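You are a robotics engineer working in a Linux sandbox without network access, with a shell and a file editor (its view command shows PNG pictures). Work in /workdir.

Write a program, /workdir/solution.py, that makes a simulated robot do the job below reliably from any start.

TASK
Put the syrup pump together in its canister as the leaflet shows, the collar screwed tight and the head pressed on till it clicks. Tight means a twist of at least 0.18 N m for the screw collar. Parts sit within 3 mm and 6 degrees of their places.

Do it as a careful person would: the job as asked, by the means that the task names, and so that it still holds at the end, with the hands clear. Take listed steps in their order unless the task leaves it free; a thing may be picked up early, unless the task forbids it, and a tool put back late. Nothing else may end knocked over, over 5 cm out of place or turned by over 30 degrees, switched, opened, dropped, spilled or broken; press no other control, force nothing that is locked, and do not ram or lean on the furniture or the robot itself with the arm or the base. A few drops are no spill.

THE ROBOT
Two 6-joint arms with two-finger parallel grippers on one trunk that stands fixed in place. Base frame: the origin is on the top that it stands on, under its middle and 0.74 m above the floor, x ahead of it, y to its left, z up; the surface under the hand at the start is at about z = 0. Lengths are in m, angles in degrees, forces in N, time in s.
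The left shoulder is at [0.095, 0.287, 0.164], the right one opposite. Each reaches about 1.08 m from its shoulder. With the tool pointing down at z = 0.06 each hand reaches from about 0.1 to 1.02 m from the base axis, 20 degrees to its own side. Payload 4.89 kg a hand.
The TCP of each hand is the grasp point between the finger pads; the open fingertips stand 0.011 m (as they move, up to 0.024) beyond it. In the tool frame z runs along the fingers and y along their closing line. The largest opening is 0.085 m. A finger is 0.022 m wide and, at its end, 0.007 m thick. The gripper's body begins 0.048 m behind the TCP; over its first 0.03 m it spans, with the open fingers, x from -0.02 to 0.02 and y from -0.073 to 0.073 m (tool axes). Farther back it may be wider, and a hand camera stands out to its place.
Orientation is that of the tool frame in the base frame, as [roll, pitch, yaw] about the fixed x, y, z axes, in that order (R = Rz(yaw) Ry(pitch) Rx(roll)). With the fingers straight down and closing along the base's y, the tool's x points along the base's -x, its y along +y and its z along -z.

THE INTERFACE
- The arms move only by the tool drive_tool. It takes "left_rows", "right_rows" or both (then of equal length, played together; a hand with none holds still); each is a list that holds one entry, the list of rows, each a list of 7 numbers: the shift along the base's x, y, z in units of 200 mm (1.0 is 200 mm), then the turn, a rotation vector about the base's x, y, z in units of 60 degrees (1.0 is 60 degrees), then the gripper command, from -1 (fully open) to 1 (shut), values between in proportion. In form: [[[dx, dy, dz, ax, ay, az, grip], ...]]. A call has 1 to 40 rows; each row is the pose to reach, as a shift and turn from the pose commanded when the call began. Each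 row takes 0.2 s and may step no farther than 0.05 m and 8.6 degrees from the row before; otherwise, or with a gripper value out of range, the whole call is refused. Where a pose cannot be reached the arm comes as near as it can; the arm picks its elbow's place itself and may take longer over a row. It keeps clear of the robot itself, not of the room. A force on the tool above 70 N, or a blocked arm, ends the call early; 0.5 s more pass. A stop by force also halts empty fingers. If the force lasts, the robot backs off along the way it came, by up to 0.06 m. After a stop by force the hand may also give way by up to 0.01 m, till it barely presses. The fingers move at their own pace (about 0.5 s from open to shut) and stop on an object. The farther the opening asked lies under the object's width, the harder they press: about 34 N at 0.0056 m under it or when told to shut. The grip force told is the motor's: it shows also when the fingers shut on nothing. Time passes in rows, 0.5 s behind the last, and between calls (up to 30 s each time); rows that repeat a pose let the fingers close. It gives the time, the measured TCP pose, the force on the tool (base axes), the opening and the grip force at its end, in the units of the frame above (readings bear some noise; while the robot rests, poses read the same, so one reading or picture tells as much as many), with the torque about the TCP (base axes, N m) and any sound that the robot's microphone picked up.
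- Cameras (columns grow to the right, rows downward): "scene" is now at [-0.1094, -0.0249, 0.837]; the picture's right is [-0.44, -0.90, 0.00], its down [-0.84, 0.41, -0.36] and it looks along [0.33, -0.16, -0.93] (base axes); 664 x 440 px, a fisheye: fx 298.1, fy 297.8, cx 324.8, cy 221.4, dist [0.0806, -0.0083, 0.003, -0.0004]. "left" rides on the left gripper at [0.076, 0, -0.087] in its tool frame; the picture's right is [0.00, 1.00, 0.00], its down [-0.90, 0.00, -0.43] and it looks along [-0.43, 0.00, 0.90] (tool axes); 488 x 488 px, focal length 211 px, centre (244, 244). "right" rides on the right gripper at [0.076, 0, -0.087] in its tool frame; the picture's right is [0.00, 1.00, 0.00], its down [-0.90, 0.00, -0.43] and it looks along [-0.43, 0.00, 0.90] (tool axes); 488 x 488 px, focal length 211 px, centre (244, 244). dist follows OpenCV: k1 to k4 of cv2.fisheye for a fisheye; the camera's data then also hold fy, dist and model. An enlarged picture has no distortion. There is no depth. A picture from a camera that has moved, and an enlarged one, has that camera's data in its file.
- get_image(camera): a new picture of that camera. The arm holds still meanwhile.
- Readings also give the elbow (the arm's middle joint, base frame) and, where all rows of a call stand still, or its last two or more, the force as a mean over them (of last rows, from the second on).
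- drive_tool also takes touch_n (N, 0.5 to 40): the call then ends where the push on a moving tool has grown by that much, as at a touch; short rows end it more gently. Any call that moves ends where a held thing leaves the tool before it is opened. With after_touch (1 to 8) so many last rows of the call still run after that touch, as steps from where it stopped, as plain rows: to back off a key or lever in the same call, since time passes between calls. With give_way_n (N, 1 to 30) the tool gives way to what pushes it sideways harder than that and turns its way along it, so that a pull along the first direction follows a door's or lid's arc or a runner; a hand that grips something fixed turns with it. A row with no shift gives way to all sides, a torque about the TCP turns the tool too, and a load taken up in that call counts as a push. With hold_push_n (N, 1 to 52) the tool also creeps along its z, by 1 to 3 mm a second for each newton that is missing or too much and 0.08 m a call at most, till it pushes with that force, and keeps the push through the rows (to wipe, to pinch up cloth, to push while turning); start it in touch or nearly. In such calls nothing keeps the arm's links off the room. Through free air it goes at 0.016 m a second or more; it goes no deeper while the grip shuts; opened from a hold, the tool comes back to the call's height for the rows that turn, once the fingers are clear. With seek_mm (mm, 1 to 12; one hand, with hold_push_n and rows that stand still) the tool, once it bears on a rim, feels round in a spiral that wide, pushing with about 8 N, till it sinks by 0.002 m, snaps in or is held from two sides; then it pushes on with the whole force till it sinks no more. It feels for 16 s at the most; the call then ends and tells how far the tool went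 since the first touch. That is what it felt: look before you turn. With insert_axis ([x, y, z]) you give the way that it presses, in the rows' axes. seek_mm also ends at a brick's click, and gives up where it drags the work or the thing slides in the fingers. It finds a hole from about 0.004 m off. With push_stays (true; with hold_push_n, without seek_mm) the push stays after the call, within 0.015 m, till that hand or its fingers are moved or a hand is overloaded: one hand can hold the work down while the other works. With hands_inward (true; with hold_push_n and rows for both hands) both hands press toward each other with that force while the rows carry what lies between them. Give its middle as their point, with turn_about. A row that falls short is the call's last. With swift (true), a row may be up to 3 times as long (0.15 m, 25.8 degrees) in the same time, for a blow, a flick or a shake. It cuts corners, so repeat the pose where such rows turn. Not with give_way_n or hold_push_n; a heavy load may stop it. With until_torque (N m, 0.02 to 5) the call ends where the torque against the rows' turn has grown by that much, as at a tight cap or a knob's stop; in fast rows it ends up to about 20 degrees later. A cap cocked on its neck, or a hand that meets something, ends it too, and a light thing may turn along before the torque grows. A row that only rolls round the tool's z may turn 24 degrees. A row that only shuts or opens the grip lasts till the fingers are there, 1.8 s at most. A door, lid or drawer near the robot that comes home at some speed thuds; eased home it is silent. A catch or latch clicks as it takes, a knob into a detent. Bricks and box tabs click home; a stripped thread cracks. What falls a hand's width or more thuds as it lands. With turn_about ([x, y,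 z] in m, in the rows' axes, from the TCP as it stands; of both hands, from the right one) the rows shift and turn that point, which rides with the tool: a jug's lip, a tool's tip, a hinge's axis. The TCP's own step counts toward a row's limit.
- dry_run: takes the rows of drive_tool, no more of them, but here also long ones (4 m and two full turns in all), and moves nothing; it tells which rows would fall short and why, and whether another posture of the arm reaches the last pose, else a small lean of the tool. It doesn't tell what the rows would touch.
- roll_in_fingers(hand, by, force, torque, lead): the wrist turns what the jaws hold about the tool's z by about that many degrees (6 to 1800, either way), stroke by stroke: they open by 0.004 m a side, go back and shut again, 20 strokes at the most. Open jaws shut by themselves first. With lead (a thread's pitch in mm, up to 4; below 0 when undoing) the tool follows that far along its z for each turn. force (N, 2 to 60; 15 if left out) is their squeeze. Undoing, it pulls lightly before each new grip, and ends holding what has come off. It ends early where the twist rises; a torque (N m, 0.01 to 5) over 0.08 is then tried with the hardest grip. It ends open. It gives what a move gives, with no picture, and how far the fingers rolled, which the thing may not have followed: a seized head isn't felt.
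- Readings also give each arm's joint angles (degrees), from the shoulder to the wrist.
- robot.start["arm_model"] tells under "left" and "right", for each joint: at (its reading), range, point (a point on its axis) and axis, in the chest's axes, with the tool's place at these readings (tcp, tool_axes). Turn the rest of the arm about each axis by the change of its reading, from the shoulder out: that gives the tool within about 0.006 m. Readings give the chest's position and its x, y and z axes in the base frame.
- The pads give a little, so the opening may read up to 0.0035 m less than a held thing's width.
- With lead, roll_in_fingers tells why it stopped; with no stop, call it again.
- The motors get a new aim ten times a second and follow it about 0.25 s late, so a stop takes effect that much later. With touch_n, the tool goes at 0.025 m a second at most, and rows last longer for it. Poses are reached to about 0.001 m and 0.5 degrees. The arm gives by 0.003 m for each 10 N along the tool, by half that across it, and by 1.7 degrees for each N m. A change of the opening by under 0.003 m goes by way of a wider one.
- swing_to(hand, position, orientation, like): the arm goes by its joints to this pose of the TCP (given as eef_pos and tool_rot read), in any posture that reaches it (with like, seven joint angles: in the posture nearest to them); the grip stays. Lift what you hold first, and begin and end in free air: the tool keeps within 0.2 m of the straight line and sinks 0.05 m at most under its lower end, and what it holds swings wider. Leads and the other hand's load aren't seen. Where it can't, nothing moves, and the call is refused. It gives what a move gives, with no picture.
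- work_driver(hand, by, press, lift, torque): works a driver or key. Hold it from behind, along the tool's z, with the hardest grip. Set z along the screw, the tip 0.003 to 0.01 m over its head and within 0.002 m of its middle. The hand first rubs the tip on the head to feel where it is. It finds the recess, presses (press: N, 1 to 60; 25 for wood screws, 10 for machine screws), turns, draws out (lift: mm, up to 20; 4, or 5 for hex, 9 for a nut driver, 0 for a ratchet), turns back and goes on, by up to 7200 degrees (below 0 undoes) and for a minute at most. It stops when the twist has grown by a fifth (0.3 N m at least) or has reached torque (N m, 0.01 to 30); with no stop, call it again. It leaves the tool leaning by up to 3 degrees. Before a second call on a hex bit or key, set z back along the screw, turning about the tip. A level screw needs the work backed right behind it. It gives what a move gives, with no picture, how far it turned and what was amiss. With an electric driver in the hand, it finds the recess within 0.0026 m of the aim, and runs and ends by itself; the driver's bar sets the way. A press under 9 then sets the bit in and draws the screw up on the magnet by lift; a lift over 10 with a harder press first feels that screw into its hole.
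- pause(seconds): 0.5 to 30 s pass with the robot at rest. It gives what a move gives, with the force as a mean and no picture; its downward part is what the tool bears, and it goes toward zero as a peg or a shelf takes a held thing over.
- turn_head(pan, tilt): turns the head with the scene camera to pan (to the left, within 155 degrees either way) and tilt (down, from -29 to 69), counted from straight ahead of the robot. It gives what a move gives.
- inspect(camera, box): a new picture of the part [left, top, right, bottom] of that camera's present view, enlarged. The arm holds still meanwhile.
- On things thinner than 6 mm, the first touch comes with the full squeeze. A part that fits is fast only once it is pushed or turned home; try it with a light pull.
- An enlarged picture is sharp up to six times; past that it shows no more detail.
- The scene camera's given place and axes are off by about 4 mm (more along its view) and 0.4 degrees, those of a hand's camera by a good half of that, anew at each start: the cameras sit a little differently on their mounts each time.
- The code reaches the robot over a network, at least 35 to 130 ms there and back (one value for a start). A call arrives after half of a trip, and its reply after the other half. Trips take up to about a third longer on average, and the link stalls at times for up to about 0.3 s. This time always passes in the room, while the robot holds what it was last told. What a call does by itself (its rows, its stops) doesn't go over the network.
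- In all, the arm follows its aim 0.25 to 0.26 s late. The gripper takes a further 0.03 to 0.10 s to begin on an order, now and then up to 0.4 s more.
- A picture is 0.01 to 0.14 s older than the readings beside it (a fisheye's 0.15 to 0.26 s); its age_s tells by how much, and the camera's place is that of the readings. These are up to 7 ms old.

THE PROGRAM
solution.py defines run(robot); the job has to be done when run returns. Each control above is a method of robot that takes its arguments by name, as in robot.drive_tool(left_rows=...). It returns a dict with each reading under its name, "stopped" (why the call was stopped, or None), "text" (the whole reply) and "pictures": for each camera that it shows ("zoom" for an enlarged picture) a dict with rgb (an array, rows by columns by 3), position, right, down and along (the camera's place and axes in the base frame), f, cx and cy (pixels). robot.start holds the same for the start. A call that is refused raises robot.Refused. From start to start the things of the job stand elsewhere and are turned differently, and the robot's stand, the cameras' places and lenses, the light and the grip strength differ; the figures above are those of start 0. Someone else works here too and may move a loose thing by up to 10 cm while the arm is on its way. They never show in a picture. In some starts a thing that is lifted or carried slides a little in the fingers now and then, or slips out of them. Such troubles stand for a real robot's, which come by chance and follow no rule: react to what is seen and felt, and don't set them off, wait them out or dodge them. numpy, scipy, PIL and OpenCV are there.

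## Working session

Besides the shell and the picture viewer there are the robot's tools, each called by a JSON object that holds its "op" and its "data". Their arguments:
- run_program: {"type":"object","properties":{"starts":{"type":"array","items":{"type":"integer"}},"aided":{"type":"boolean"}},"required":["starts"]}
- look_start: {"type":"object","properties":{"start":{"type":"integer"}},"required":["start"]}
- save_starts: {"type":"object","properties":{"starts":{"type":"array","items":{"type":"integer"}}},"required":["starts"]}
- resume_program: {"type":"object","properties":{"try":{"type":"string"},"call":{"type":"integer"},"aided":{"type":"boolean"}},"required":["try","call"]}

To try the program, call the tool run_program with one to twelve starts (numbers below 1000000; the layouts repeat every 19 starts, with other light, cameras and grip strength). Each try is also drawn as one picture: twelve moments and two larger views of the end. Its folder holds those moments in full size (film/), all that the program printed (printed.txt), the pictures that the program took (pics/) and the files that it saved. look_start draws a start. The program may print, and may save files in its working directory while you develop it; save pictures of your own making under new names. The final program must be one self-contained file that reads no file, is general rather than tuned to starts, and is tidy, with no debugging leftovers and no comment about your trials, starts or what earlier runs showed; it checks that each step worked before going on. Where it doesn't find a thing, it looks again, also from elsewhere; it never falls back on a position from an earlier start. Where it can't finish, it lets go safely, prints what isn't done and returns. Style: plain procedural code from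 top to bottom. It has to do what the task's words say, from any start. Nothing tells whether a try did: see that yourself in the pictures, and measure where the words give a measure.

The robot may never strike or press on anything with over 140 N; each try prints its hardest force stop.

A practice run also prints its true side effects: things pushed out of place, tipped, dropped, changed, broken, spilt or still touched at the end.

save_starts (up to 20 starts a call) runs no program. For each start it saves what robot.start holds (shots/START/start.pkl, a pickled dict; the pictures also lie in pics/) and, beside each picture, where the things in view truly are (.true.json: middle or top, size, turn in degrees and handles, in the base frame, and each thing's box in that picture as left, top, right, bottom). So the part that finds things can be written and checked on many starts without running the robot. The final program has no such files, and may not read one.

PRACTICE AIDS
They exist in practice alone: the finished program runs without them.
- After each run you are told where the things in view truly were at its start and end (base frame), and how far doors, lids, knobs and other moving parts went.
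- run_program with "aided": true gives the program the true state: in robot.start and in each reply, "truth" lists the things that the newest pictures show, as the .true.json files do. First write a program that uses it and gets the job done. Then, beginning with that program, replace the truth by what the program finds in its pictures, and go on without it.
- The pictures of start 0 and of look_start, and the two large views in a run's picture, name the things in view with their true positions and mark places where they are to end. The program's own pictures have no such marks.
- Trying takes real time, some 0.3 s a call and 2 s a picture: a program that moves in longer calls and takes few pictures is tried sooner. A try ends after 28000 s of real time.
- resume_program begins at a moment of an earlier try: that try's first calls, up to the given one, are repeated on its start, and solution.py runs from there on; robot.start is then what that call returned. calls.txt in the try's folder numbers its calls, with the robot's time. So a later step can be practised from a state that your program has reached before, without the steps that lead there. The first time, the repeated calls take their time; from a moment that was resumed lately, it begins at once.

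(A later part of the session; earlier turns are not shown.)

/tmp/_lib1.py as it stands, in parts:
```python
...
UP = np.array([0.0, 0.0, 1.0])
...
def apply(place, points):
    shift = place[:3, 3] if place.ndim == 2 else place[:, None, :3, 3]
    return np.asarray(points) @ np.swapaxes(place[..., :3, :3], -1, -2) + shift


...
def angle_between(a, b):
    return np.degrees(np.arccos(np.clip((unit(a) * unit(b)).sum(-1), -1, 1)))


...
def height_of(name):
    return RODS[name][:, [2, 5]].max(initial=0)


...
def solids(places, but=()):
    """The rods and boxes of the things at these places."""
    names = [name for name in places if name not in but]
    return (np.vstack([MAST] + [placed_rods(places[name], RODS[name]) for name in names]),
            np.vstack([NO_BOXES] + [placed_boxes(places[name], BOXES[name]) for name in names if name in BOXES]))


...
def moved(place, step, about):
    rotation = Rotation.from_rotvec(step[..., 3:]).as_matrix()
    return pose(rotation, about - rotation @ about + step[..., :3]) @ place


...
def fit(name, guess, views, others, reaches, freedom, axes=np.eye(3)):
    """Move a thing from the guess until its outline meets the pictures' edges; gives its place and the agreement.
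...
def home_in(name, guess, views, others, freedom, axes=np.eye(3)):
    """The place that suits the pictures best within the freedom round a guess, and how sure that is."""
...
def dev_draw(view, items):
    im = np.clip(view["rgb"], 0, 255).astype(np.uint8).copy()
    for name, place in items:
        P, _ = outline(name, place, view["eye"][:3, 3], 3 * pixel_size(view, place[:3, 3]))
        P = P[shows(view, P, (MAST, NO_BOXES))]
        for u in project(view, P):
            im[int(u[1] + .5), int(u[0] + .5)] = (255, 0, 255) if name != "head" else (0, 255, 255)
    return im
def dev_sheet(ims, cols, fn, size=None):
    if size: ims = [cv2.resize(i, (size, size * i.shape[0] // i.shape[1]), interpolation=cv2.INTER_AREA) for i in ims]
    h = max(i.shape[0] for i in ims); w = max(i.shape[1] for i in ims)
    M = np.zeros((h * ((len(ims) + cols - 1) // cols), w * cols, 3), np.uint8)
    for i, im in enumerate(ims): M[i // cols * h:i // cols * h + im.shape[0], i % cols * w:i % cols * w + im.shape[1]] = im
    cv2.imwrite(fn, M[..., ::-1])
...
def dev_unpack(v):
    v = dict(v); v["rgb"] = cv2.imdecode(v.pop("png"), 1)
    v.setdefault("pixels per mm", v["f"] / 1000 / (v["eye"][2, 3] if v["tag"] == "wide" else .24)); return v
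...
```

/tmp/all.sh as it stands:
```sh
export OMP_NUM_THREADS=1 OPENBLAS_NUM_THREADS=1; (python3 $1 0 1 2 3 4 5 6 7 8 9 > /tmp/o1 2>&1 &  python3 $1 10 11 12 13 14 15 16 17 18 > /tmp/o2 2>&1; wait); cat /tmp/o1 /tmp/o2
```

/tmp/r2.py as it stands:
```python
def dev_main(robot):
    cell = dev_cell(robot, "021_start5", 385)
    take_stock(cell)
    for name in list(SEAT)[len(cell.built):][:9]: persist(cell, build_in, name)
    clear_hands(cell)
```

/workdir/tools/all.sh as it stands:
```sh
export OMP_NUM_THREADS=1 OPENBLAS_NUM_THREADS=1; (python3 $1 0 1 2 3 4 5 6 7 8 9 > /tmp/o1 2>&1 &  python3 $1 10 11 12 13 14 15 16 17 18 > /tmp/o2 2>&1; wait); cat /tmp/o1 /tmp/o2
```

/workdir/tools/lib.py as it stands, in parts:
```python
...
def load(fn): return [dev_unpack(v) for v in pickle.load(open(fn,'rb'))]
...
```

```bash
cd /workdir; cat > /tmp/ml.py <<'E'
exec(open('/workdir/tools/lib.py').read())
D=pickle.load(open('/workdir/tools/loads.pkl','rb'))
def old(name,tool,in_hand,views,others):
    play = 3 if name == "head" else 0.5
    guesses = [tool @ in_hand] + [home_in(name, tool @ in_hand, views, others, [slide, 0.0001, slide, play, tilt, play], tool[:3, :3])[0]
                                  for slide, tilt in ((0.003, 4), (0.008, 12))]
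    (place, agreed), *slid = [fit(name, guess, views, others, [0.0015, 0.001], [0.001] * 3 + [0.3] * 3) for guess in guesses]
    if max(one[1] for one in slid) > agreed + 0.05:
        place,agreed = max(slid, key=lambda one: one[1])
    return place,agreed
def new(name,tool,in_hand,views,others):
    play = 5
    found=[fit(name, tool@in_hand, views, others, [0.003,0.002,0.0015, 0.001,0.001], [0.002] * 3 + [play] * 3)]
    for slide, tilt in ((0.003, 4), (0.008, 12),(0.003,6),(0.002,4)):
        g=max(found,key=lambda o:o[1])[0]
        g=home_in(name, g, views, others, [slide, 0.0004*play, slide, play, tilt, play], tool[:3, :3])[0]
        found.append(fit(name, g, views, others, [0.0015, 0.001,0.001], [0.002] * 3 + [play] * 3))
    global dbg; dbg=np.array([f[1]*100 for f in found]).round()
    return max(found,key=lambda o:o[1])
part=int(sys.argv[1])>5
k=0
for r,a,b in D:
    (h,(n,ih)),=a['held'].items(); t=b['truth'].get(n)
    if n!='head': continue
    k+=1
    if k%2!=part: continue
    views=[dev_unpack(a),dev_unpack(b)]; tool=a['tools'][h]; others=solids(a['places'],[n]); s=f"{r:12s} {a['n']} true {t['tilt']:3d}"
    for f in (old,new):
        t0=time.time(); p,ag=f(n,tool,ih,views,others)
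        s+=f" | {ag:.2f} tilt {angle_between(p[:3,2],UP):5.1f} dyaw {(np.degrees(np.arctan2(p[1, 0], p[0, 0])) - t['yaw'] + 270) % 360 - 180:5.1f} {time.time()-t0:.1f}s"
    print(s,dbg)
E
bash tools/all.sh /tmp/ml.py | sort
```

```text
019_start0   399 true   1 | 0.53 tilt   0.8 dyaw   0.3 0.5s | 0.57 tilt   0.9 dyaw  -0.0 0.9s [41. 56. 56. 57. 56.]
019_start1   409 true   2 | 0.62 tilt   2.7 dyaw  -0.3 0.5s | 0.62 tilt   2.5 dyaw  -0.2 0.9s [62. 62. 62. 62. 62.]
019_start15  391 true   5 | 0.54 tilt   5.6 dyaw   0.7 0.5s | 0.55 tilt   3.8 dyaw   0.4 0.9s [55. 55. 55. 55. 54.]
020_start11  394 true   5 | 0.46 tilt   6.3 dyaw  -1.9 0.5s | 0.61 tilt   6.6 dyaw  -0.1 0.9s [48. 61. 61. 61. 61.]
020_start11  402 true   1 | 0.62 tilt   0.6 dyaw  -0.2 0.5s | 0.61 tilt   0.6 dyaw  -0.2 0.9s [61. 61. 61. 61. 61.]
020_start12  382 true   1 | 0.51 tilt   0.1 dyaw  -0.8 0.5s | 0.56 tilt   0.8 dyaw  -0.4 0.9s [56. 56. 56. 56. 56.]
020_start12  393 true   1 | 0.58 tilt   0.4 dyaw  -0.4 0.5s | 0.59 tilt   0.5 dyaw  -0.4 1.0s [59. 59. 59. 59. 59.]
020_start3   438 true   1 | 0.63 tilt   1.5 dyaw  -1.4 0.4s | 0.63 tilt   1.1 dyaw  -8.1 0.8s [62. 63. 63. 63. 62.]
020_start3   447 true   2 | 0.60 tilt   0.4 dyaw  -1.7 0.4s | 0.61 tilt   0.9 dyaw  -2.4 0.8s [61. 59. 60. 59. 60.]
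021_start2   467 true   2 | 0.58 tilt   1.7 dyaw   0.8 0.5s | 0.59 tilt   1.7 dyaw   0.7 0.9s [58. 58. 59. 58. 58.]
021_start2   478 true   0 | 0.57 tilt   0.2 dyaw   0.1 0.4s | 0.60 tilt   0.7 dyaw   0.1 0.8s [60. 60. 60. 60. 59.]
021_start4   369 true   3 | 0.61 tilt   2.9 dyaw  -0.2 0.5s | 0.65 tilt   5.3 dyaw   0.3 0.9s [63. 63. 65. 65. 65.]
021_start4   374 true   0 | 0.60 tilt   0.2 dyaw  -0.0 0.5s | 0.63 tilt   2.6 dyaw   0.4 0.9s [63. 63. 63. 63. 63.]
021_start6   425 true   2 | 0.62 tilt   1.9 dyaw   0.3 0.5s | 0.64 tilt   1.9 dyaw   0.6 0.9s [64. 64. 64. 64. 64.]
021_start6   430 true   1 | 0.68 tilt   0.2 dyaw   0.0 0.5s | 0.68 tilt   0.1 dyaw   0.2 0.9s [68. 68. 68. 68. 68.]
021_start7   391 true   3 | 0.62 tilt   1.9 dyaw  -0.1 0.4s | 0.63 tilt   2.2 dyaw  -0.1 0.8s [57. 62. 62. 62. 63.]
021_start7   398 true   1 | 0.59 tilt   0.1 dyaw  -1.0 0.4s | 0.60 tilt   0.4 dyaw  -0.9 0.8s [60. 60. 60. 60. 60.]
021_start8   404 true   1 | 0.59 tilt   0.1 dyaw  -0.1 0.5s | 0.61 tilt   0.5 dyaw  -0.1 1.0s [61. 61. 61. 61. 61.]
021_start8   414 true   0 | 0.62 tilt   0.1 dyaw  -0.1 0.5s | 0.63 tilt   0.3 dyaw  -0.2 0.9s [63. 63. 63. 63. 63.]
023_start5   452 true  51 | 0.66 tilt  52.3 dyaw  -2.7 0.5s | 0.66 tilt  52.2 dyaw  -2.7 0.9s [66. 66. 66. 66. 66.]
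023_start5   477 true   1 | 0.55 tilt   0.3 dyaw  -0.2 0.5s | 0.59 tilt   0.5 dyaw   0.0 0.9s [58. 58. 52. 59. 59.]
023_start5   482 true   1 | 0.53 tilt   0.2 dyaw  -0.9 0.5s | 0.56 tilt   1.0 dyaw  -0.3 1.0s [56. 55. 55. 55. 55.]
024_start10  432 true 121 | 0.60 tilt 120.6 dyaw 147.4 0.5s | 0.60 tilt 120.5 dyaw 147.2 1.0s [60. 60. 60. 60. 60.]
024_start10  457 true   0 | 0.55 tilt   0.1 dyaw  -1.3 0.5s | 0.58 tilt   0.3 dyaw  -1.9 0.9s [58. 57. 57. 57. 57.]
024_start10  464 true   1 | 0.53 tilt   0.1 dyaw  -1.2 0.5s | 0.54 tilt   0.5 dyaw  -0.6 0.9s [54. 53. 53. 53. 54.]
024_start13  374 true   0 | 0.58 tilt   0.3 dyaw   0.1 0.5s | 0.60 tilt   0.4 dyaw   0.2 0.9s [60. 60. 60. 60. 60.]
024_start13  385 true   0 | 0.60 tilt   0.3 dyaw   0.1 0.5s | 0.61 tilt   0.5 dyaw   0.1 0.9s [61. 61. 60. 61. 61.]
024_start14  357 true   2 | 0.44 tilt   6.2 dyaw  -1.8 0.5s | 0.53 tilt   2.8 dyaw  -0.3 0.9s [38. 53. 53. 52. 53.]
024_start14  365 true   5 | 0.53 tilt   3.2 dyaw  -1.4 0.5s | 0.55 tilt   5.3 dyaw  -1.0 0.9s [53. 54. 50. 55. 55.]
024_start16  363 true   1 | 0.55 tilt   2.5 dyaw   0.2 0.4s | 0.55 tilt   2.3 dyaw  -0.0 0.8s [53. 54. 54. 55. 55.]
024_start16  372 true   2 | 0.57 tilt   0.3 dyaw  -0.3 0.4s | 0.57 tilt   0.6 dyaw  -0.4 0.8s [57. 55. 55. 55. 55.]
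024_start17  386 true   2 | 0.61 tilt   1.2 dyaw  -2.3 0.4s | 0.61 tilt   1.2 dyaw  -2.0 0.8s [61. 61. 61. 61. 61.]
024_start17  397 true   1 | 0.58 tilt   0.3 dyaw  -2.1 0.5s | 0.61 tilt   0.6 dyaw  -1.4 0.9s [61. 61. 61. 61. 61.]
024_start18  449 true   8 | 0.45 tilt   1.0 dyaw   3.9 0.5s | 0.56 tilt   7.6 dyaw   1.4 0.9s [56. 43. 43. 54. 43.]
024_start18  455 true   8 | 0.42 tilt   0.2 dyaw   4.0 0.5s | 0.57 tilt   8.9 dyaw   1.6 0.9s [46. 56. 43. 57. 44.]
024_start9   459 true   2 | 0.48 tilt   0.2 dyaw   0.2 0.5s | 0.54 tilt   1.1 dyaw   0.6 1.0s [54. 54. 54. 54. 54.]
024_start9   466 true   2 | 0.50 tilt   0.1 dyaw   0.1 0.5s | 0.53 tilt   1.1 dyaw   0.4 0.9s [53. 53. 53. 53. 53.]
```

```bash
cd /workdir; cat > /tmp/v.py <<'E'
exec(open('/workdir/tools/lib.py').read())
D=pickle.load(open('/workdir/tools/loads.pkl','rb')); ims=[]
for r,a,b in D:
    if (r,a['n']) in (('020_start3',438),('024_start17',386),('021_start4',374),('024_start10',457)):
        (h,(n,ih)),=a['held'].items()
        for v in (a,b): ims.append(dev_draw(dev_unpack(v),[(n,a['tools'][h]@ih)]))
dev_sheet(ims,4,'/tmp/show.png',380)
E
python3 /tmp/v.py
```

```text
(no output)
```

View /tmp/show.png

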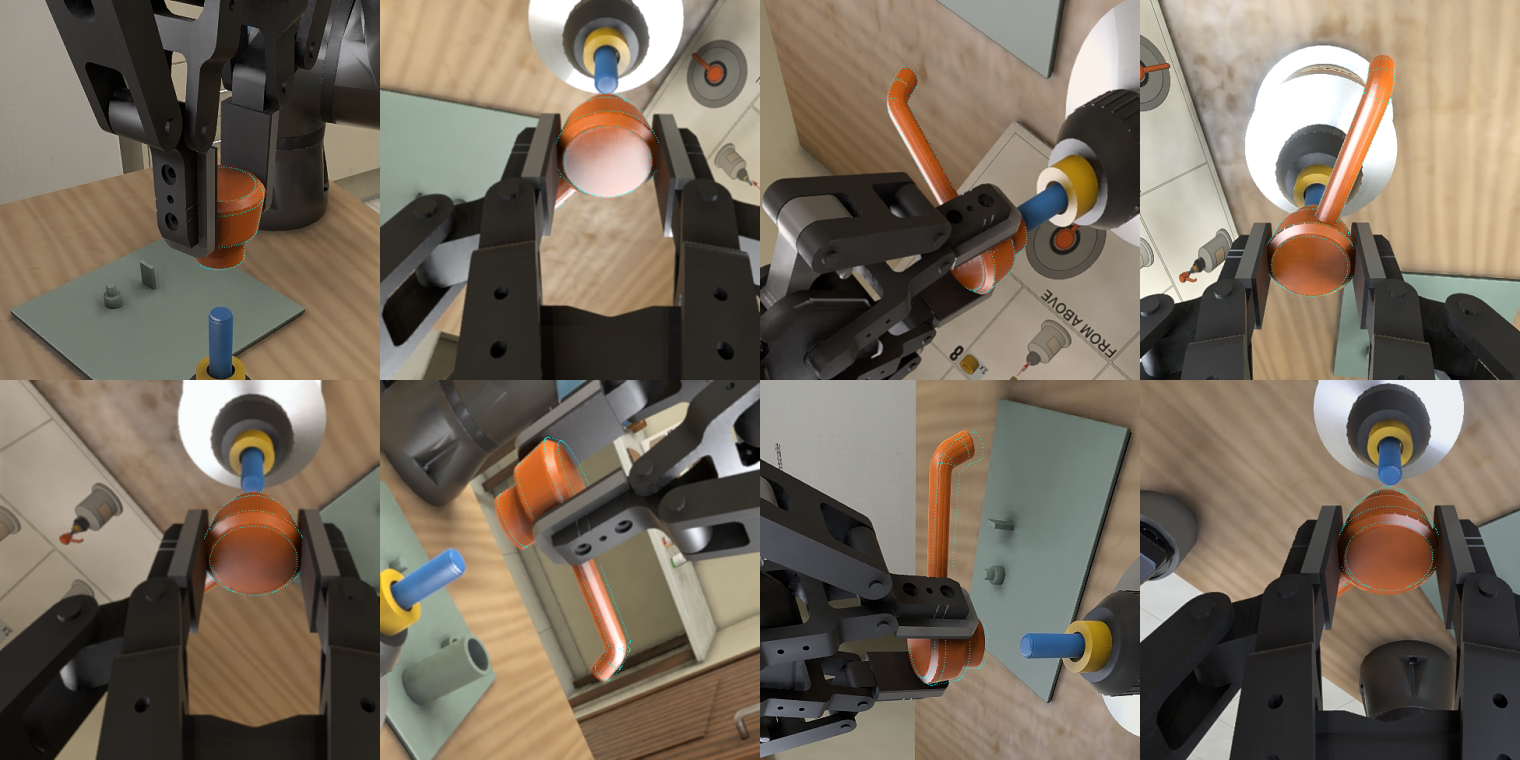

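```bash
cd /workdir; cat > /tmp/ml2.py <<'E'
exec(open('/workdir/tools/lib.py').read())
D=pickle.load(open('/workdir/tools/loads.pkl','rb'))
def A(name,tool,in_hand,views,others):
    play = 5 if name=='head' else .5
    found=[fit(name, tool@in_hand, views, others, [0.003,0.002,0.0015, 0.001,0.001], [0.002] * 3 + [play] * 3)]
    for slide, tilt in ((0.003, 4), (0.008, 12),(0.003,6),(0.002,4)):
        g=max(found,key=lambda o:o[1])[0]
        g=home_in(name, g, views, others, [slide, 0.0004*play, slide, play, tilt, play], tool[:3, :3])[0]
        found.append(fit(name, g, views, others, [0.0015, 0.001,0.001], [0.002] * 3 + [play] * 3))
    return max(found,key=lambda o:o[1])
def B(name,tool,in_hand,views,others):
    play = 5 if name=='head' else .5
    place=tool@in_hand
    guesses=[place]+[home_in(name, place, views, others, [slide, 0.0004*play, slide, play, tilt, play], tool[:3, :3])[0] for slide, tilt in ((0.003, 4), (0.008, 12))]
    for _ in range(2):
        place,ag=max((fit(name, g, views, others, [0.003,0.002,0.001,0.001], [0.002] * 3 + [play] * 3) for g in guesses),key=lambda o:o[1])
        guesses=moved(place,np.outer(np.radians([0,-1.4*play,1.4*play]),[0,0,0,*tool[:3,0]]),tool[:3,3])
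    return place,ag
part=int(sys.argv[1])>5
k=0; rng=np.random.default_rng(int(part))
for r,a,b in D:
    (h,(n,ih)),=a['held'].items(); t=b['truth'].get(n)
    if n!='head': continue
    k+=1
    if k%2!=part: continue
    views=[dev_unpack(a),dev_unpack(b)]; tool=a['tools'][h]; others=solids(a['places'],[n]); s=f"{r:12s} {a['n']} true {t['tilt']:3d}"
    best=max(A(n,tool,ih,views,others),B(n,tool,ih,views,others),key=lambda o:o[1]); s+=f" best {best[1]:.2f}"
    G=[np.linalg.inv(tool)@moved(best[0],np.r_[tool[:3,:3]@(rng.normal(0,.002,3)*[1,0,1]),np.radians(rng.normal(0,5,3))],apply(best[0],[0,0,.0253])) for _ in range(4)]
    for f in (A,B):
        R=[f(n,tool,g,views,others) for g in G]
        s+=" | "+" ".join(f"{angle_between(p[:3,2],best[0][:3,2]):4.1f}/{ag*100:.0f}" for p,ag in R)
    print(s)
E
time bash tools/all.sh /tmp/ml2.py | sort; for d in runs/02[0-4]_*; do grep "home_in head" $d/log.txt | tail -1 | sed 's/.*\] tilt/tilt/' ; done
```

```text
019_start0   399 true   1 best 0.57 |  0.0/57  0.1/57  0.0/57  0.0/57 |  0.0/56  0.0/57  0.0/56  0.0/57
019_start1   409 true   2 best 0.62 |  0.0/62  0.0/62  0.0/62  0.0/62 |  0.0/62  0.0/62  0.0/62  0.0/63
019_start15  391 true   5 best 0.55 |  0.2/55  0.2/55  0.2/55  0.1/55 |  0.2/55  0.4/55  0.2/55  0.3/55
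020_start11  394 true   5 best 0.61 |  0.0/61  0.0/61  0.0/61  0.0/61 |  0.0/61  0.0/61  0.1/61  0.1/61
020_start11  402 true   1 best 0.61 |  0.4/61  0.0/61  0.0/61  0.1/61 |  0.0/61  0.0/61  0.0/61  0.0/61
020_start12  382 true   1 best 0.56 |  0.0/56  0.0/56  0.0/56  0.1/57 |  0.1/56  0.0/56  0.0/57  0.0/57
020_start12  393 true   1 best 0.60 |  1.0/59  0.9/60  0.9/59  0.9/59 |  0.9/60  0.0/60  0.1/59  0.1/60
020_start3   438 true   1 best 0.63 |  0.1/63  0.0/63  0.0/63  0.0/63 |  0.0/63  0.0/63  0.0/63  0.0/63
020_start3   447 true   2 best 0.61 |  1.4/60  1.4/60  0.4/60  1.5/60 |  0.9/60  1.4/60  1.4/60  0.4/60
021_start2   467 true   2 best 0.59 |  0.1/59  0.7/58  0.0/58  0.1/58 |  0.1/58  0.1/58  0.1/58  0.1/58
021_start2   478 true   0 best 0.60 |  0.1/60  0.0/60  0.1/60  0.1/60 |  0.0/59  0.1/60  0.0/60  0.1/59
021_start4   369 true   3 best 0.65 |  0.5/65  0.1/65  0.0/65  0.1/65 |  0.2/65  0.2/65  0.0/65  0.0/65
021_start4   374 true   0 best 0.63 |  0.0/63  0.0/63  0.0/63  0.0/64 |  0.0/63  0.0/63  0.0/63  0.0/63
021_start6   425 true   2 best 0.64 |  0.1/65  0.1/64  0.1/65  0.0/64 |  0.0/64  0.0/64  0.0/64  0.0/64
021_start6   430 true   1 best 0.68 |  0.0/68  0.0/68  0.0/68  0.5/68 |  0.0/68  1.1/68  0.1/68  1.0/68
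021_start7   391 true   3 best 0.63 |  0.1/62  0.0/63  0.1/62  0.0/62 |  0.1/63  0.1/62  0.1/62  0.1/62
021_start7   398 true   1 best 0.60 |  0.1/60  0.0/61  1.3/62  0.0/60 |  0.0/61  0.0/61  2.9/61  0.1/61
021_start8   404 true   1 best 0.61 |  0.0/61  0.0/61  0.0/61  0.1/61 |  0.1/61  0.0/61  0.0/61  0.0/61
021_start8   414 true   0 best 0.63 |  0.0/64  0.1/63  0.0/63  0.1/64 |  0.0/63  0.0/63  0.0/63  0.0/63
023_start5   452 true  51 best 0.67 |  0.5/67  0.5/66  0.5/66  0.5/66 |  0.0/67  0.0/67  0.0/67 10.0/39
023_start5   477 true   1 best 0.59 |  0.0/59  0.2/59  0.0/59  0.0/59 |  0.0/58  0.0/59  0.0/59  0.0/58
023_start5   482 true   1 best 0.56 |  0.0/55  0.1/56  0.0/56  0.0/55 |  0.1/55  0.0/55  0.1/55  0.1/55
024_start10  432 true 121 best 0.60 |  0.1/60  0.1/60  0.1/60  0.0/59 |  0.0/59  0.0/60  0.0/60  0.1/60
024_start10  457 true   0 best 0.58 |  0.1/57  0.1/57  0.1/58  0.3/58 |  0.1/57  0.1/57  0.1/57  0.1/57
024_start10  464 true   1 best 0.54 |  0.1/54  0.0/53  0.2/54  0.1/53 |  0.1/54  0.0/53  0.0/53  0.1/54
024_start13  374 true   0 best 0.60 |  0.1/60  0.0/60  0.0/60  0.0/60 |  0.1/60  0.0/60  0.1/60  0.0/60
024_start13  385 true   0 best 0.61 |  0.0/61  0.0/61  0.2/61  0.1/61 |  0.1/61  0.1/60  0.1/61  0.1/61
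024_start14  357 true   2 best 0.53 |  0.0/53  0.0/53  0.0/53  0.0/53 |  0.0/53  0.0/52  0.0/53  0.0/53
024_start14  365 true   5 best 0.55 |  0.1/55  0.1/55  0.1/55  0.1/55 |  0.1/54  0.2/54  0.1/54  0.1/54
024_start16  363 true   1 best 0.55 |  0.7/55  0.6/55  0.7/55  0.7/55 |  0.2/54  0.1/54  0.6/54  0.6/54
024_start16  372 true   2 best 0.58 |  0.1/57  0.3/55  0.4/57  0.3/57 |  0.0/57  0.4/56  0.4/57  0.5/57
024_start17  386 true   2 best 0.62 |  0.0/62  0.0/62  0.1/61  0.0/61 |  0.0/61  0.0/61  0.0/62  0.0/61
024_start17  397 true   1 best 0.61 |  0.5/61  0.6/61  0.5/61  0.5/61 |  0.0/61  0.1/61  0.4/61  0.5/61
024_start18  449 true   8 best 0.57 |  0.2/57  0.1/56  0.0/57  3.2/43 |  0.0/57  0.0/57  0.0/57  0.0/57
024_start18  455 true   8 best 0.57 |  0.1/57  0.1/57  0.4/57  0.1/57 |  0.7/57  0.1/57  0.0/57  0.0/57
024_start9   459 true   2 best 0.54 |  0.0/55  0.8/55  0.0/55  0.9/55 |  0.1/54  0.1/55  1.0/55  0.1/54
024_start9   466 true   2 best 0.53 |  0.1/53  0.6/53  0.0/53  0.1/53 |  0.0/53  0.1/53  0.1/53  0.1/53
tilt 0.7 err [ 0.2  0.1 -0.6] ttilt 2 dyaw 0.2
tilt 0.2 err [ 0.2 -0.2 -0.5] ttilt 1 dyaw -0.0
tilt 2.4 err [-0.2 -0.8 -0.4] ttilt 3 dyaw 0.6
tilt 0.9 err [-0.2 -0.9 -0.2] ttilt 0 dyaw 0.5
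tilt 0.3 err [-0.5 -0.1 -0.4] ttilt 0 dyaw 0.1
tilt 7.3 err [  4.7  82.9 211.4] ttilt 82 dyaw 96.0
tilt 1.6 err [-0.9  0.7 -0.7] ttilt 1 dyaw 0.3
tilt 1.9 err [-0.3  0.1 -0.5] ttilt 1 dyaw -0.3
tilt 1.6 err [0.4 0.2 0.2] ttilt 0 dyaw -0.0
tilt 1.5 err [ 0.3 -0.1 -1.2] ttilt 1 dyaw 0.8
tilt 0.5 err [-0.4  0.4 -0.8] ttilt 0 dyaw 0.6
tilt 2.3 err [-0.3  0.2 -1.2] ttilt 0 dyaw -0.4
tilt 2.2 err [-0.2  0.7 -0.2] ttilt 2 dyaw 2.3
tilt 1.7 err [-0.  -0.  -0.9] ttilt 2 dyaw 0.1
tilt 1.8 err [ 0.3 -0.2 -0. ] ttilt 1 dyaw -0.0
tilt 6.6 err [-0.6 -0.2 -0.1] ttilt 6 dyaw 0.4
tilt 0.8 err [-0.8  0.1 -0.4] ttilt 1 dyaw -0.2
real	2m24.481s
user	4m40.478s
sys	0m0.541s
```

```bash
cd /workdir; cat > /tmp/ml3.py <<'E'
exec(open('/workdir/tools/lib.py').read())
D=pickle.load(open('/workdir/tools/loads.pkl','rb'))
def old(name,tool,in_hand,views,others):
    play = 3 if name == "head" else 0.5
    guesses = [tool @ in_hand] + [home_in(name, tool @ in_hand, views, others, [slide, 0.0001, slide, play, tilt, play], tool[:3, :3])[0]
                                  for slide, tilt in ((0.003, 4), (0.008, 12))]
    (place, agreed), *slid = [fit(name, guess, views, others, [0.0015, 0.001], [0.001] * 3 + [0.3] * 3) for guess in guesses]
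    if max(one[1] for one in slid) > agreed + 0.05:
        place,agreed = max(slid, key=lambda one: one[1])
    return place,agreed
def C(name,tool,in_hand,views,others):
    play = 6 if name=='head' else .5
    place,agreed=fit(name, tool@in_hand, views, others, [0.0015, 0.001], [0.001] * 3 + [0.3] * 3)
    for slide, tilt in ((0.003, 4), (0.008, 12), (0.003, 4)):
        freedom=[slide, 0.0004*play, slide, play, tilt, play]
        guesses = [*moved(place, np.outer(np.radians([0, -play, play]), [0,0,0,*tool[:3,0]]), tool[:3,3]),
               home_in(name, place, views, others, freedom, tool[:3,:3])[0]]
        for g in guesses:
            f=fit(name, g, views, others, [0.003,0.002,0.001,0.001], [0.002] * 3 + [play,3,play],tool[:3,:3])
            if f[1]>agreed+.025: place,agreed=f
    return place,agreed
part=int(sys.argv[1])>5
k=0
for r,a,b in D:
    (h,(n,ih)),=a['held'].items(); t=b['truth'].get(n)
    k+=1
    if k%2!=part: continue
    views=[dev_unpack(a),dev_unpack(b)]; tool=a['tools'][h]; others=solids(a['places'],[n]); s=f"{n:8s}{r:12s} {a['n']:3d} true {t['tilt']:3d}"
    R=[f(n,tool,ih,views,others) for f in (old,C)]
    for p,ag in R:
        c=apply(p, [.029 * (n == "head"), 0, height_of(n) / 2])
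        s+=f" | {ag:.2f} tilt {angle_between(p[:3,2],UP):5.1f} err {(c-t['centre'])*1000}"
    if np.linalg.norm((R[0][0]-R[1][0])[:3,3])>.0005 or angle_between(R[0][0][:3,2],R[1][0][:3,2])>1 or R[1][1]<.4: print(s)
E
time bash tools/all.sh /tmp/ml3.py | sort
```

```text
barrel  021_start5   112 true   1 | 0.67 tilt   0.9 err [-0.2 -0.2  0. ] | 0.68 tilt   0.7 err [-0.3  0.1 -0.1]
barrel  021_start8   109 true   1 | 0.70 tilt   1.5 err [ 0.8 -0.1 -1.3] | 0.70 tilt   1.0 err [ 0.8 -0.3 -1.3]
collar  020_start12  280 true   2 | 0.46 tilt   0.3 err [-0.9 -0.8 -0.9] | 0.49 tilt   1.1 err [-0.7 -0.5 -0.4]
head    019_start0   399 true   1 | 0.53 tilt   0.8 err [-0.5  0.1  0. ] | 0.56 tilt   0.9 err [-0.5 -0.2  0.1]
head    019_start15  391 true   5 | 0.54 tilt   5.6 err [0.5 0.1 0.2] | 0.55 tilt   3.8 err [0.4 0.  0.2]
head    020_start11  394 true   5 | 0.46 tilt   6.3 err [ 0.3 -0.7 -0.7] | 0.61 tilt   6.5 err [-0.1 -0.3 -0.7]
head    021_start4   369 true   3 | 0.61 tilt   2.9 err [-0.1 -0.3 -1.9] | 0.64 tilt   4.7 err [-0.3 -0.2 -1.9]
head    021_start4   374 true   0 | 0.60 tilt   0.2 err [ 0.   0.3 -2. ] | 0.63 tilt   2.4 err [-0.1  0.5 -2.1]
head    023_start5   482 true   1 | 0.53 tilt   0.2 err [ 0.4  0.2 -0.7] | 0.55 tilt   0.9 err [ 0.5  0.4 -0.6]
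head    024_start14  357 true   2 | 0.44 tilt   6.2 err [ 0.8  0.5 -0.9] | 0.53 tilt   2.8 err [ 1.3 -0.1 -0.9]
head    024_start18  449 true   8 | 0.45 tilt   1.0 err [ 0.2 -0.1 -0.8] | 0.57 tilt   7.6 err [-1.9  0.6 -0.1]
head    024_start18  455 true   8 | 0.42 tilt   0.2 err [ 0.8  0.2 -1. ] | 0.55 tilt   7.7 err [-1.2  1.1 -0.2]
head    024_start9   459 true   2 | 0.48 tilt   0.2 err [-0.4  1.2  0.1] | 0.54 tilt   0.9 err [-0.8  1.5  0.4]
plunger 019_start0   236 true   0 | 0.40 tilt   0.3 err [ 0.2 -1.4 -0. ] | 0.46 tilt   1.7 err [ 0.1 -0.8 -0.2]
plunger 019_start15  240 true   0 | 0.58 tilt   1.0 err [ 0.8 -1.1 -0.3] | 0.63 tilt   0.3 err [ 0.5 -0.2 -0.6]
ring    021_start8   347 true   2 | 0.66 tilt   0.3 err [-0.8  0.2 -1.1] | 0.69 tilt   1.5 err [-0.5  0.2 -1.1]
ring    024_start18  396 true   2 | 0.70 tilt   0.4 err [ 0.3  0.8 -1.7] | 0.73 tilt   1.4 err [ 0.7  0.8 -2. ]
spring  019_start15  195 true   0 | 0.53 tilt   1.8 err [-0.2  0.5 -0.7] | 0.54 tilt   1.6 err [-0.1  0.8 -0.9]
spring  021_start5   198 true   0 | 0.56 tilt   3.5 err [-0.7  1.  -0.3] | 0.55 tilt   0.6 err [-0.   0.8 -0.4]
spring  021_start6   236 true   0 | 0.55 tilt   0.2 err [-0.4  0.2 -1.3] | 0.59 tilt   0.3 err [-0.5  0.4 -0.6]
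spring  024_start10  189 true   0 | 0.59 tilt   3.2 err [-0.7 -0.  -0.7] | 0.58 tilt   1.9 err [-0.   0.1 -1. ]
spring  024_start18  192 true   1 | 0.49 tilt   5.5 err [-0.1  1.4 -0.5] | 0.53 tilt   6.9 err [0.7 1.6 0. ]
real	1m47.693s
user	3m31.174s
sys	0m2.012s
```

```bash
cd /workdir; cat > /tmp/v.py <<'E'
exec(open('/workdir/tools/lib.py').read())
D=pickle.load(open('/workdir/tools/loads.pkl','rb')); ims=[]
for r,a,b in D:
    if (r,a['n']) in (('024_start18',192),('024_start10',189),('021_start5',198)):
        (h,(n,ih)),=a['held'].items()
        for v in (a,b): ims.append(dev_draw(dev_unpack(v),[(n,a['tools'][h]@ih)]))
dev_sheet(ims,2,'/tmp/show.png',480)
E
python3 /tmp/v.py; grep -h "lowered" runs/02[0-4]_*/log.txt | awk '{print $4}' | sort | uniq -c; grep -B8 -A3 "measure_load.*spring" runs/024_start18/log.txt | cut -c1-200
```

```text
    112 True
 176   328     find_between ['locate'] spring 0.56 at [442.1  28.2  19.7] tilt 0.1 err [ 0.1  1.2 -1.3] ttilt 0
 177   328     fit ['check_canister', 'pick_up'] canister 0.70 at [248.2 -56.7  70.4] tilt 0.0 err [ 2.2  0.3 -1.6] ttilt 0 dyaw -39.0 moved [ 1.  -0.4 -0.1]
 177   328     plan left 0 0.0
 180   336     find_at ['take_hold'] spring 0.57 at [442.   28.4  18.5] tilt 0.1 err [-0.   1.4 -2.5] ttilt 0
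 183   342     shut 0.02 33.9 [0.8, -0.9, 1.3]
 185   347 put_in
 189   356     fit ['check_canister', 'lower_in'] canister 0.66 at [246.8 -56.4  71.4] tilt 0.0 err [ 0.8  0.6 -0.6] ttilt 0 dyaw -39.0 moved [-1.4  0.3  0.9]
 191   356     fit ['lower_in', 'put_in'] barrel 0.47 at [247.3 -56.8  92.9] tilt 0.2 err [ 0.3  0.2 -0.1] ttilt 0 moved [ 0.6 -0.1  0.9]
 193   356     fit ['measure_load', 'lower_in'] spring 0.39 at [249.2 -56.1 207.6] tilt 0.4 err [ 1.2 -0.1 -1.4] ttilt 1 moved [0.  0.7 0.3]
 193   356     fit ['measure_load', 'lower_in'] spring 0.48 at [247.7 -54.5 208.4] tilt 5.0 err [-0.3  1.5 -0.6] ttilt 1 moved [0.1 0.2 0. ]
 193   356     fit ['measure_load', 'lower_in'] spring 0.49 at [247.9 -54.6 208.5] tilt 5.5 err [-0.1  1.4 -0.5] ttilt 1 moved [0.1 0.1 0. ]
 198   368     lowered True [247.8 -56.1 132. ] [0.2, -0.7, -0.4]
 200   371 look_at_pump left spring
 201   376 in_barrel left spring
```

View /tmp/show.png

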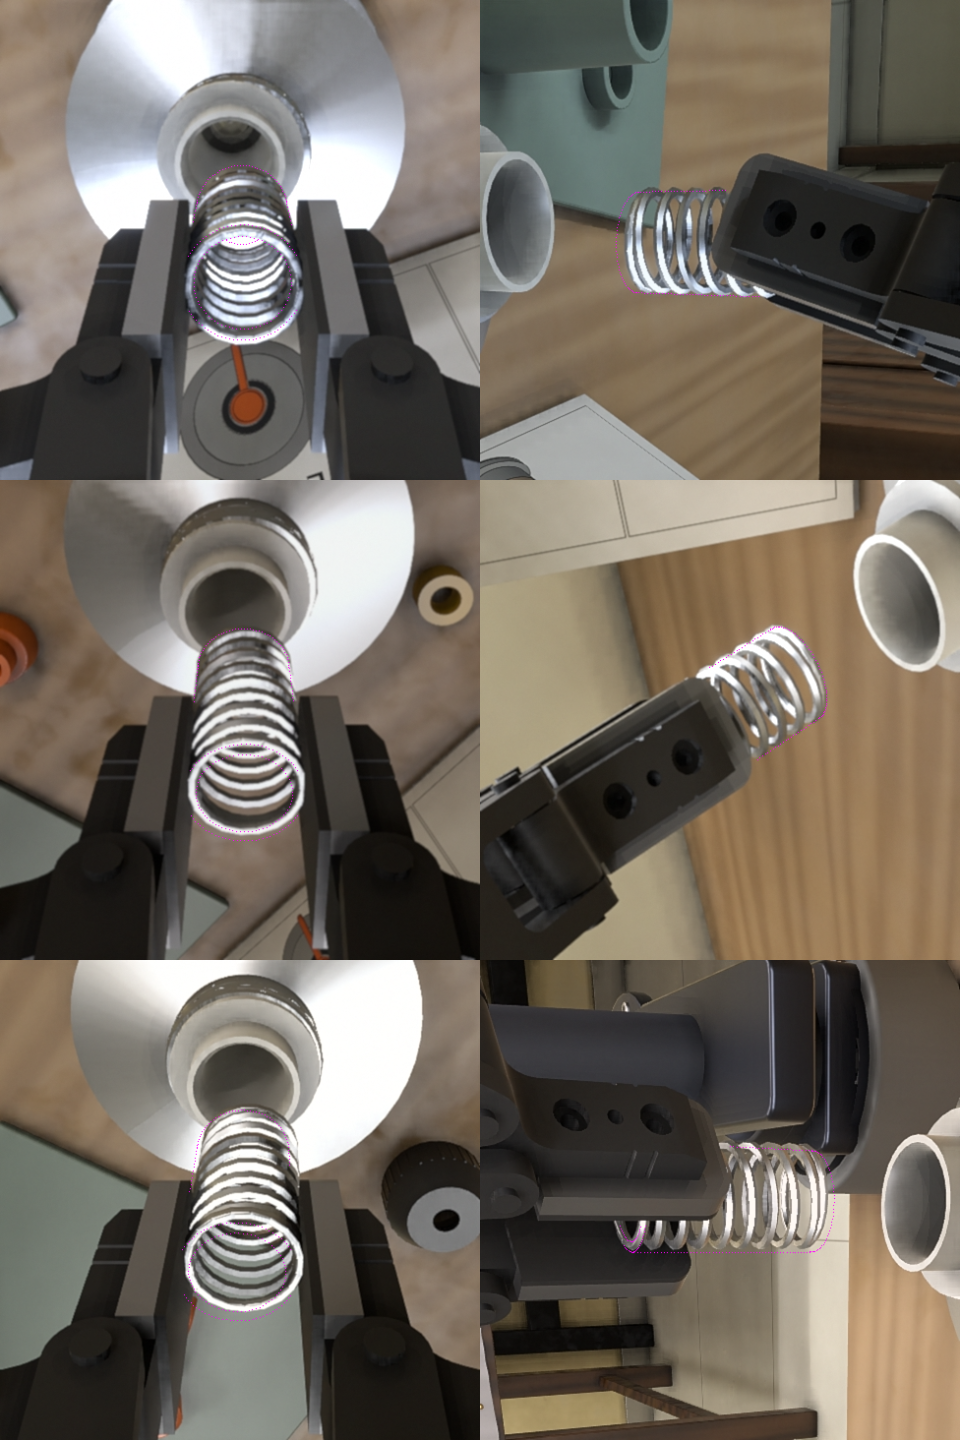

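```bash
cd /workdir; cat tools/sub.py; cat tools/plan.py; cat tools/drops.py; cat src/dev_resume.py tools/res.sh
```

```text
def sub(fn,a,b):
    fn='/workdir/src/'+fn+('' if fn.endswith('.py') else '.py'); s=open(fn).read(); assert s.count(a)==1,(fn,a,s.count(a)); open(fn,'w').write(s.replace(a,b))
import sys; sys.path.insert(0,'/workdir/tools'); from lib import *
from fake import Fake
def fake_cell(n):
    robot=Fake(globals(),n)
    cell = SimpleNamespace(robot=robot, readings=dict(robot.start), places={}, built=["canister"], far=0.9, bumps=0, fastened=set(), held={}, handled=set(), missed_grips=[], held_width=dict.fromkeys(SIDE, 0.0), asked=dict.fromkeys(SIDE, FULL_OPENING), mount=robot.mount, mount_error=dict.fromkeys(SIDE, np.eye(4)))
    for h in SIDE: rise(cell,h,.38)
    for h in SIDE: park(cell,h)
    P=pickle.load(open(f'/workdir/tools/P{n}.pkl','rb')); P['canister']=pose(turn(UP,truth_full(n)['canister']['yaw']-90),P['canister'][:3,3])
    for k,p in P.items(): set_place(cell,k,p)
    return cell
if __name__=='__main__':
  for n in map(int,sys.argv[1:]):
    cell=fake_cell(n); o=[]; t0=time.time()
    for name in list(SEAT)[1:]:
        try:
            h,p,g=plan_pick(cell,name,SIDE); T=p@g.tool
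            gap=room_gap(cell,carried_spheres(backed(T,np.linspace(0,.04,5)),hand_spheres(g.width+SPARE)),[name]).min()
            w=plan_insertion(cell,h,name,held_as(name,g,np.linalg.inv(g.tool)),g.width)
            o.append(f'{name[:3]} {h[0]} t{g.tilt} l{angle_between(T[:3,2],-UP):.0f} g{gap*1000:.1f} a{1000*arm_gap(cell,h,joints_for(h,T),hand_spheres(g.width+SPARE),parked_arm(OTHER[h])):.0f} '+('NOINS' if w is None else ''))
            if w is None:
                cell.held[h]=(name,np.linalg.inv(g.tool)); cell.readings[h+'_width']=g.width; cell.places.pop(name); r=plan_handover(cell,h); cell.held={}
                o.append('HO none' if r is None else f'HO z{r[0][:3,2]} t{r[1].tilt}')
        except RuntimeError as e: o.append(str(e))
        cell.built.append(name); cell.places[name]=seat_of(cell,name)
    print(n,' | '.join(o),round(time.time()-t0),flush=True)
import sys; sys.path.insert(0,'/workdir/tools'); from plan import *
def cases(n, per=3):
    rng=np.random.default_rng(n); cell=fake_cell(n)
    for name in list(SEAT)[1:]:
        home=cell.places.pop(name); can=cell.places['canister'][:3,3]; k=0
        while k<per:
            tilts={'head':(0,82,180,-82),'barrel':(85,),'plunger':(95,),'spring':(0,90,90)}.get(name,RESTING_TILTS.get(name,[0]))
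            tilt=rng.choice(tilts); r=turn(UP,rng.uniform(0,360))@turn([1,0,0],tilt)
            xy=(can+rng.uniform(0,1)*(home[:3,3]-can))[:2]+rng.normal(0,.07,2)
            m=floor_grid([xy[0]],[xy[1]],solids(cell.places))[0,0]; rims=load_rims(name)
            p=pose(r,m-[*(r@probes(name).mean(0))[:2],(rims@r[2]).min()])
            pts=np.vstack([apply(p,rims),apply(p,probes(name))]); rods,boxes=solids(cell.places)
            if min(rod_distance(pts,rods).min(),box_distance(pts,boxes).min())<-.0005 or xy[0]>cell.far-.14 or xy[0]<.06: continue
            k+=1; cell.places[name]=p; cell.held={}
            yield cell,name,tilt,p
        cell.built.append(name); cell.places[name]=seat_of(cell,name)
def outcome(cell,name):
    try: h,p,g=plan_pick(cell,name,SIDE)
    except RuntimeError: return 'NOGRIP'
    ih=held_as(name,g,np.linalg.inv(g.tool))
    if plan_insertion(cell,h,name,ih,g.width) is not None: return 'direct'
    cell.held[h]=(name,ih); cell.readings[h+'_width']=g.width; q=cell.places.pop(name); r=plan_handover(cell,h); cell.held={}; cell.places[name]=q
    return 'handover' if r else f'NOHANDOVER {h} tilt {g.tilt} w {g.width}'
if __name__=='__main__':
  for n in map(int,sys.argv[1:]):
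    for i,(cell,name,tilt,p) in enumerate(cases(n)):
        m=middle_of(name,p)
        print(n,i,name,tilt,outcome(cell,name),m[:2]*1000,f"from can {1000*np.linalg.norm((m-cell.places['canister'][:3,3])[:2]):.0f}",flush=True)


class _Robot:
    def __init__(self, robot): self._r = robot; self.start = dict(robot.start); self.start["pictures"] = {h: robot.get_image(camera=h)["pictures"][h] for h in SIDE}
    def __getattr__(self, k): return getattr(self._r, k)
def dev_cell(robot, run, n):
    robot = _Robot(robot); V = [p for p in pickle.load(open(f"/workdir/runs/{run}/views.pkl", "rb")) if p["n"] <= n]; p = V[-1]
    cell = SimpleNamespace(robot=robot, readings=dict(robot.start), places=p["places"], bumps=0, far=p["places"]["leaflet"][0, 3] + .08, built=p["built"],
                           handled=set(list(SEAT)[:len(p["built"]) + 1]), fastened={"collar"} & set(p["built"]), missed_grips=[], held={}, mount={},
                           held_width={h: robot.start[h + "_width"] for h in SIDE}, asked={h: robot.start[h + "_width"] for h in SIDE},
                           mount_error={q["camera"]: np.linalg.inv(q["given"]) @ q["eye"] for q in V})
    for h in SIDE:
        cell.mount[h] = np.linalg.inv(tool_pose(cell, h)) @ camera_pose(robot.start["pictures"][h]); cell.asked[h] = min(cell.asked[h], FULL_OPENING)
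        if robot.start[h + "_gripper_force"] > 5:
            cell.asked[h] = 0
            if robot.start[h + "_width"] > .004 and h in p["held"]: cell.held[h] = p["held"][h]
    _S["cell"] = cell; _S["n"] = n + 2
    return cell
def run(robot):
    try: dev_main(robot)
    finally: pickle.dump(DEV["views"], open("views.pkl", "wb")); _log("END")
# res.sh RUN N : dev build that takes stock and finishes the job from call N of RUN
cat > /tmp/r2.py <<E2
def dev_main(robot):
    cell = dev_cell(robot, "$1", $2)
    take_stock(cell)
    for name in list(SEAT)[len(cell.built):][:${3:-9}]: persist(cell, build_in, name)
    clear_hands(cell)
E2
bash /workdir/tools/mk.sh src/dev_resume.py /tmp/r2.py
```

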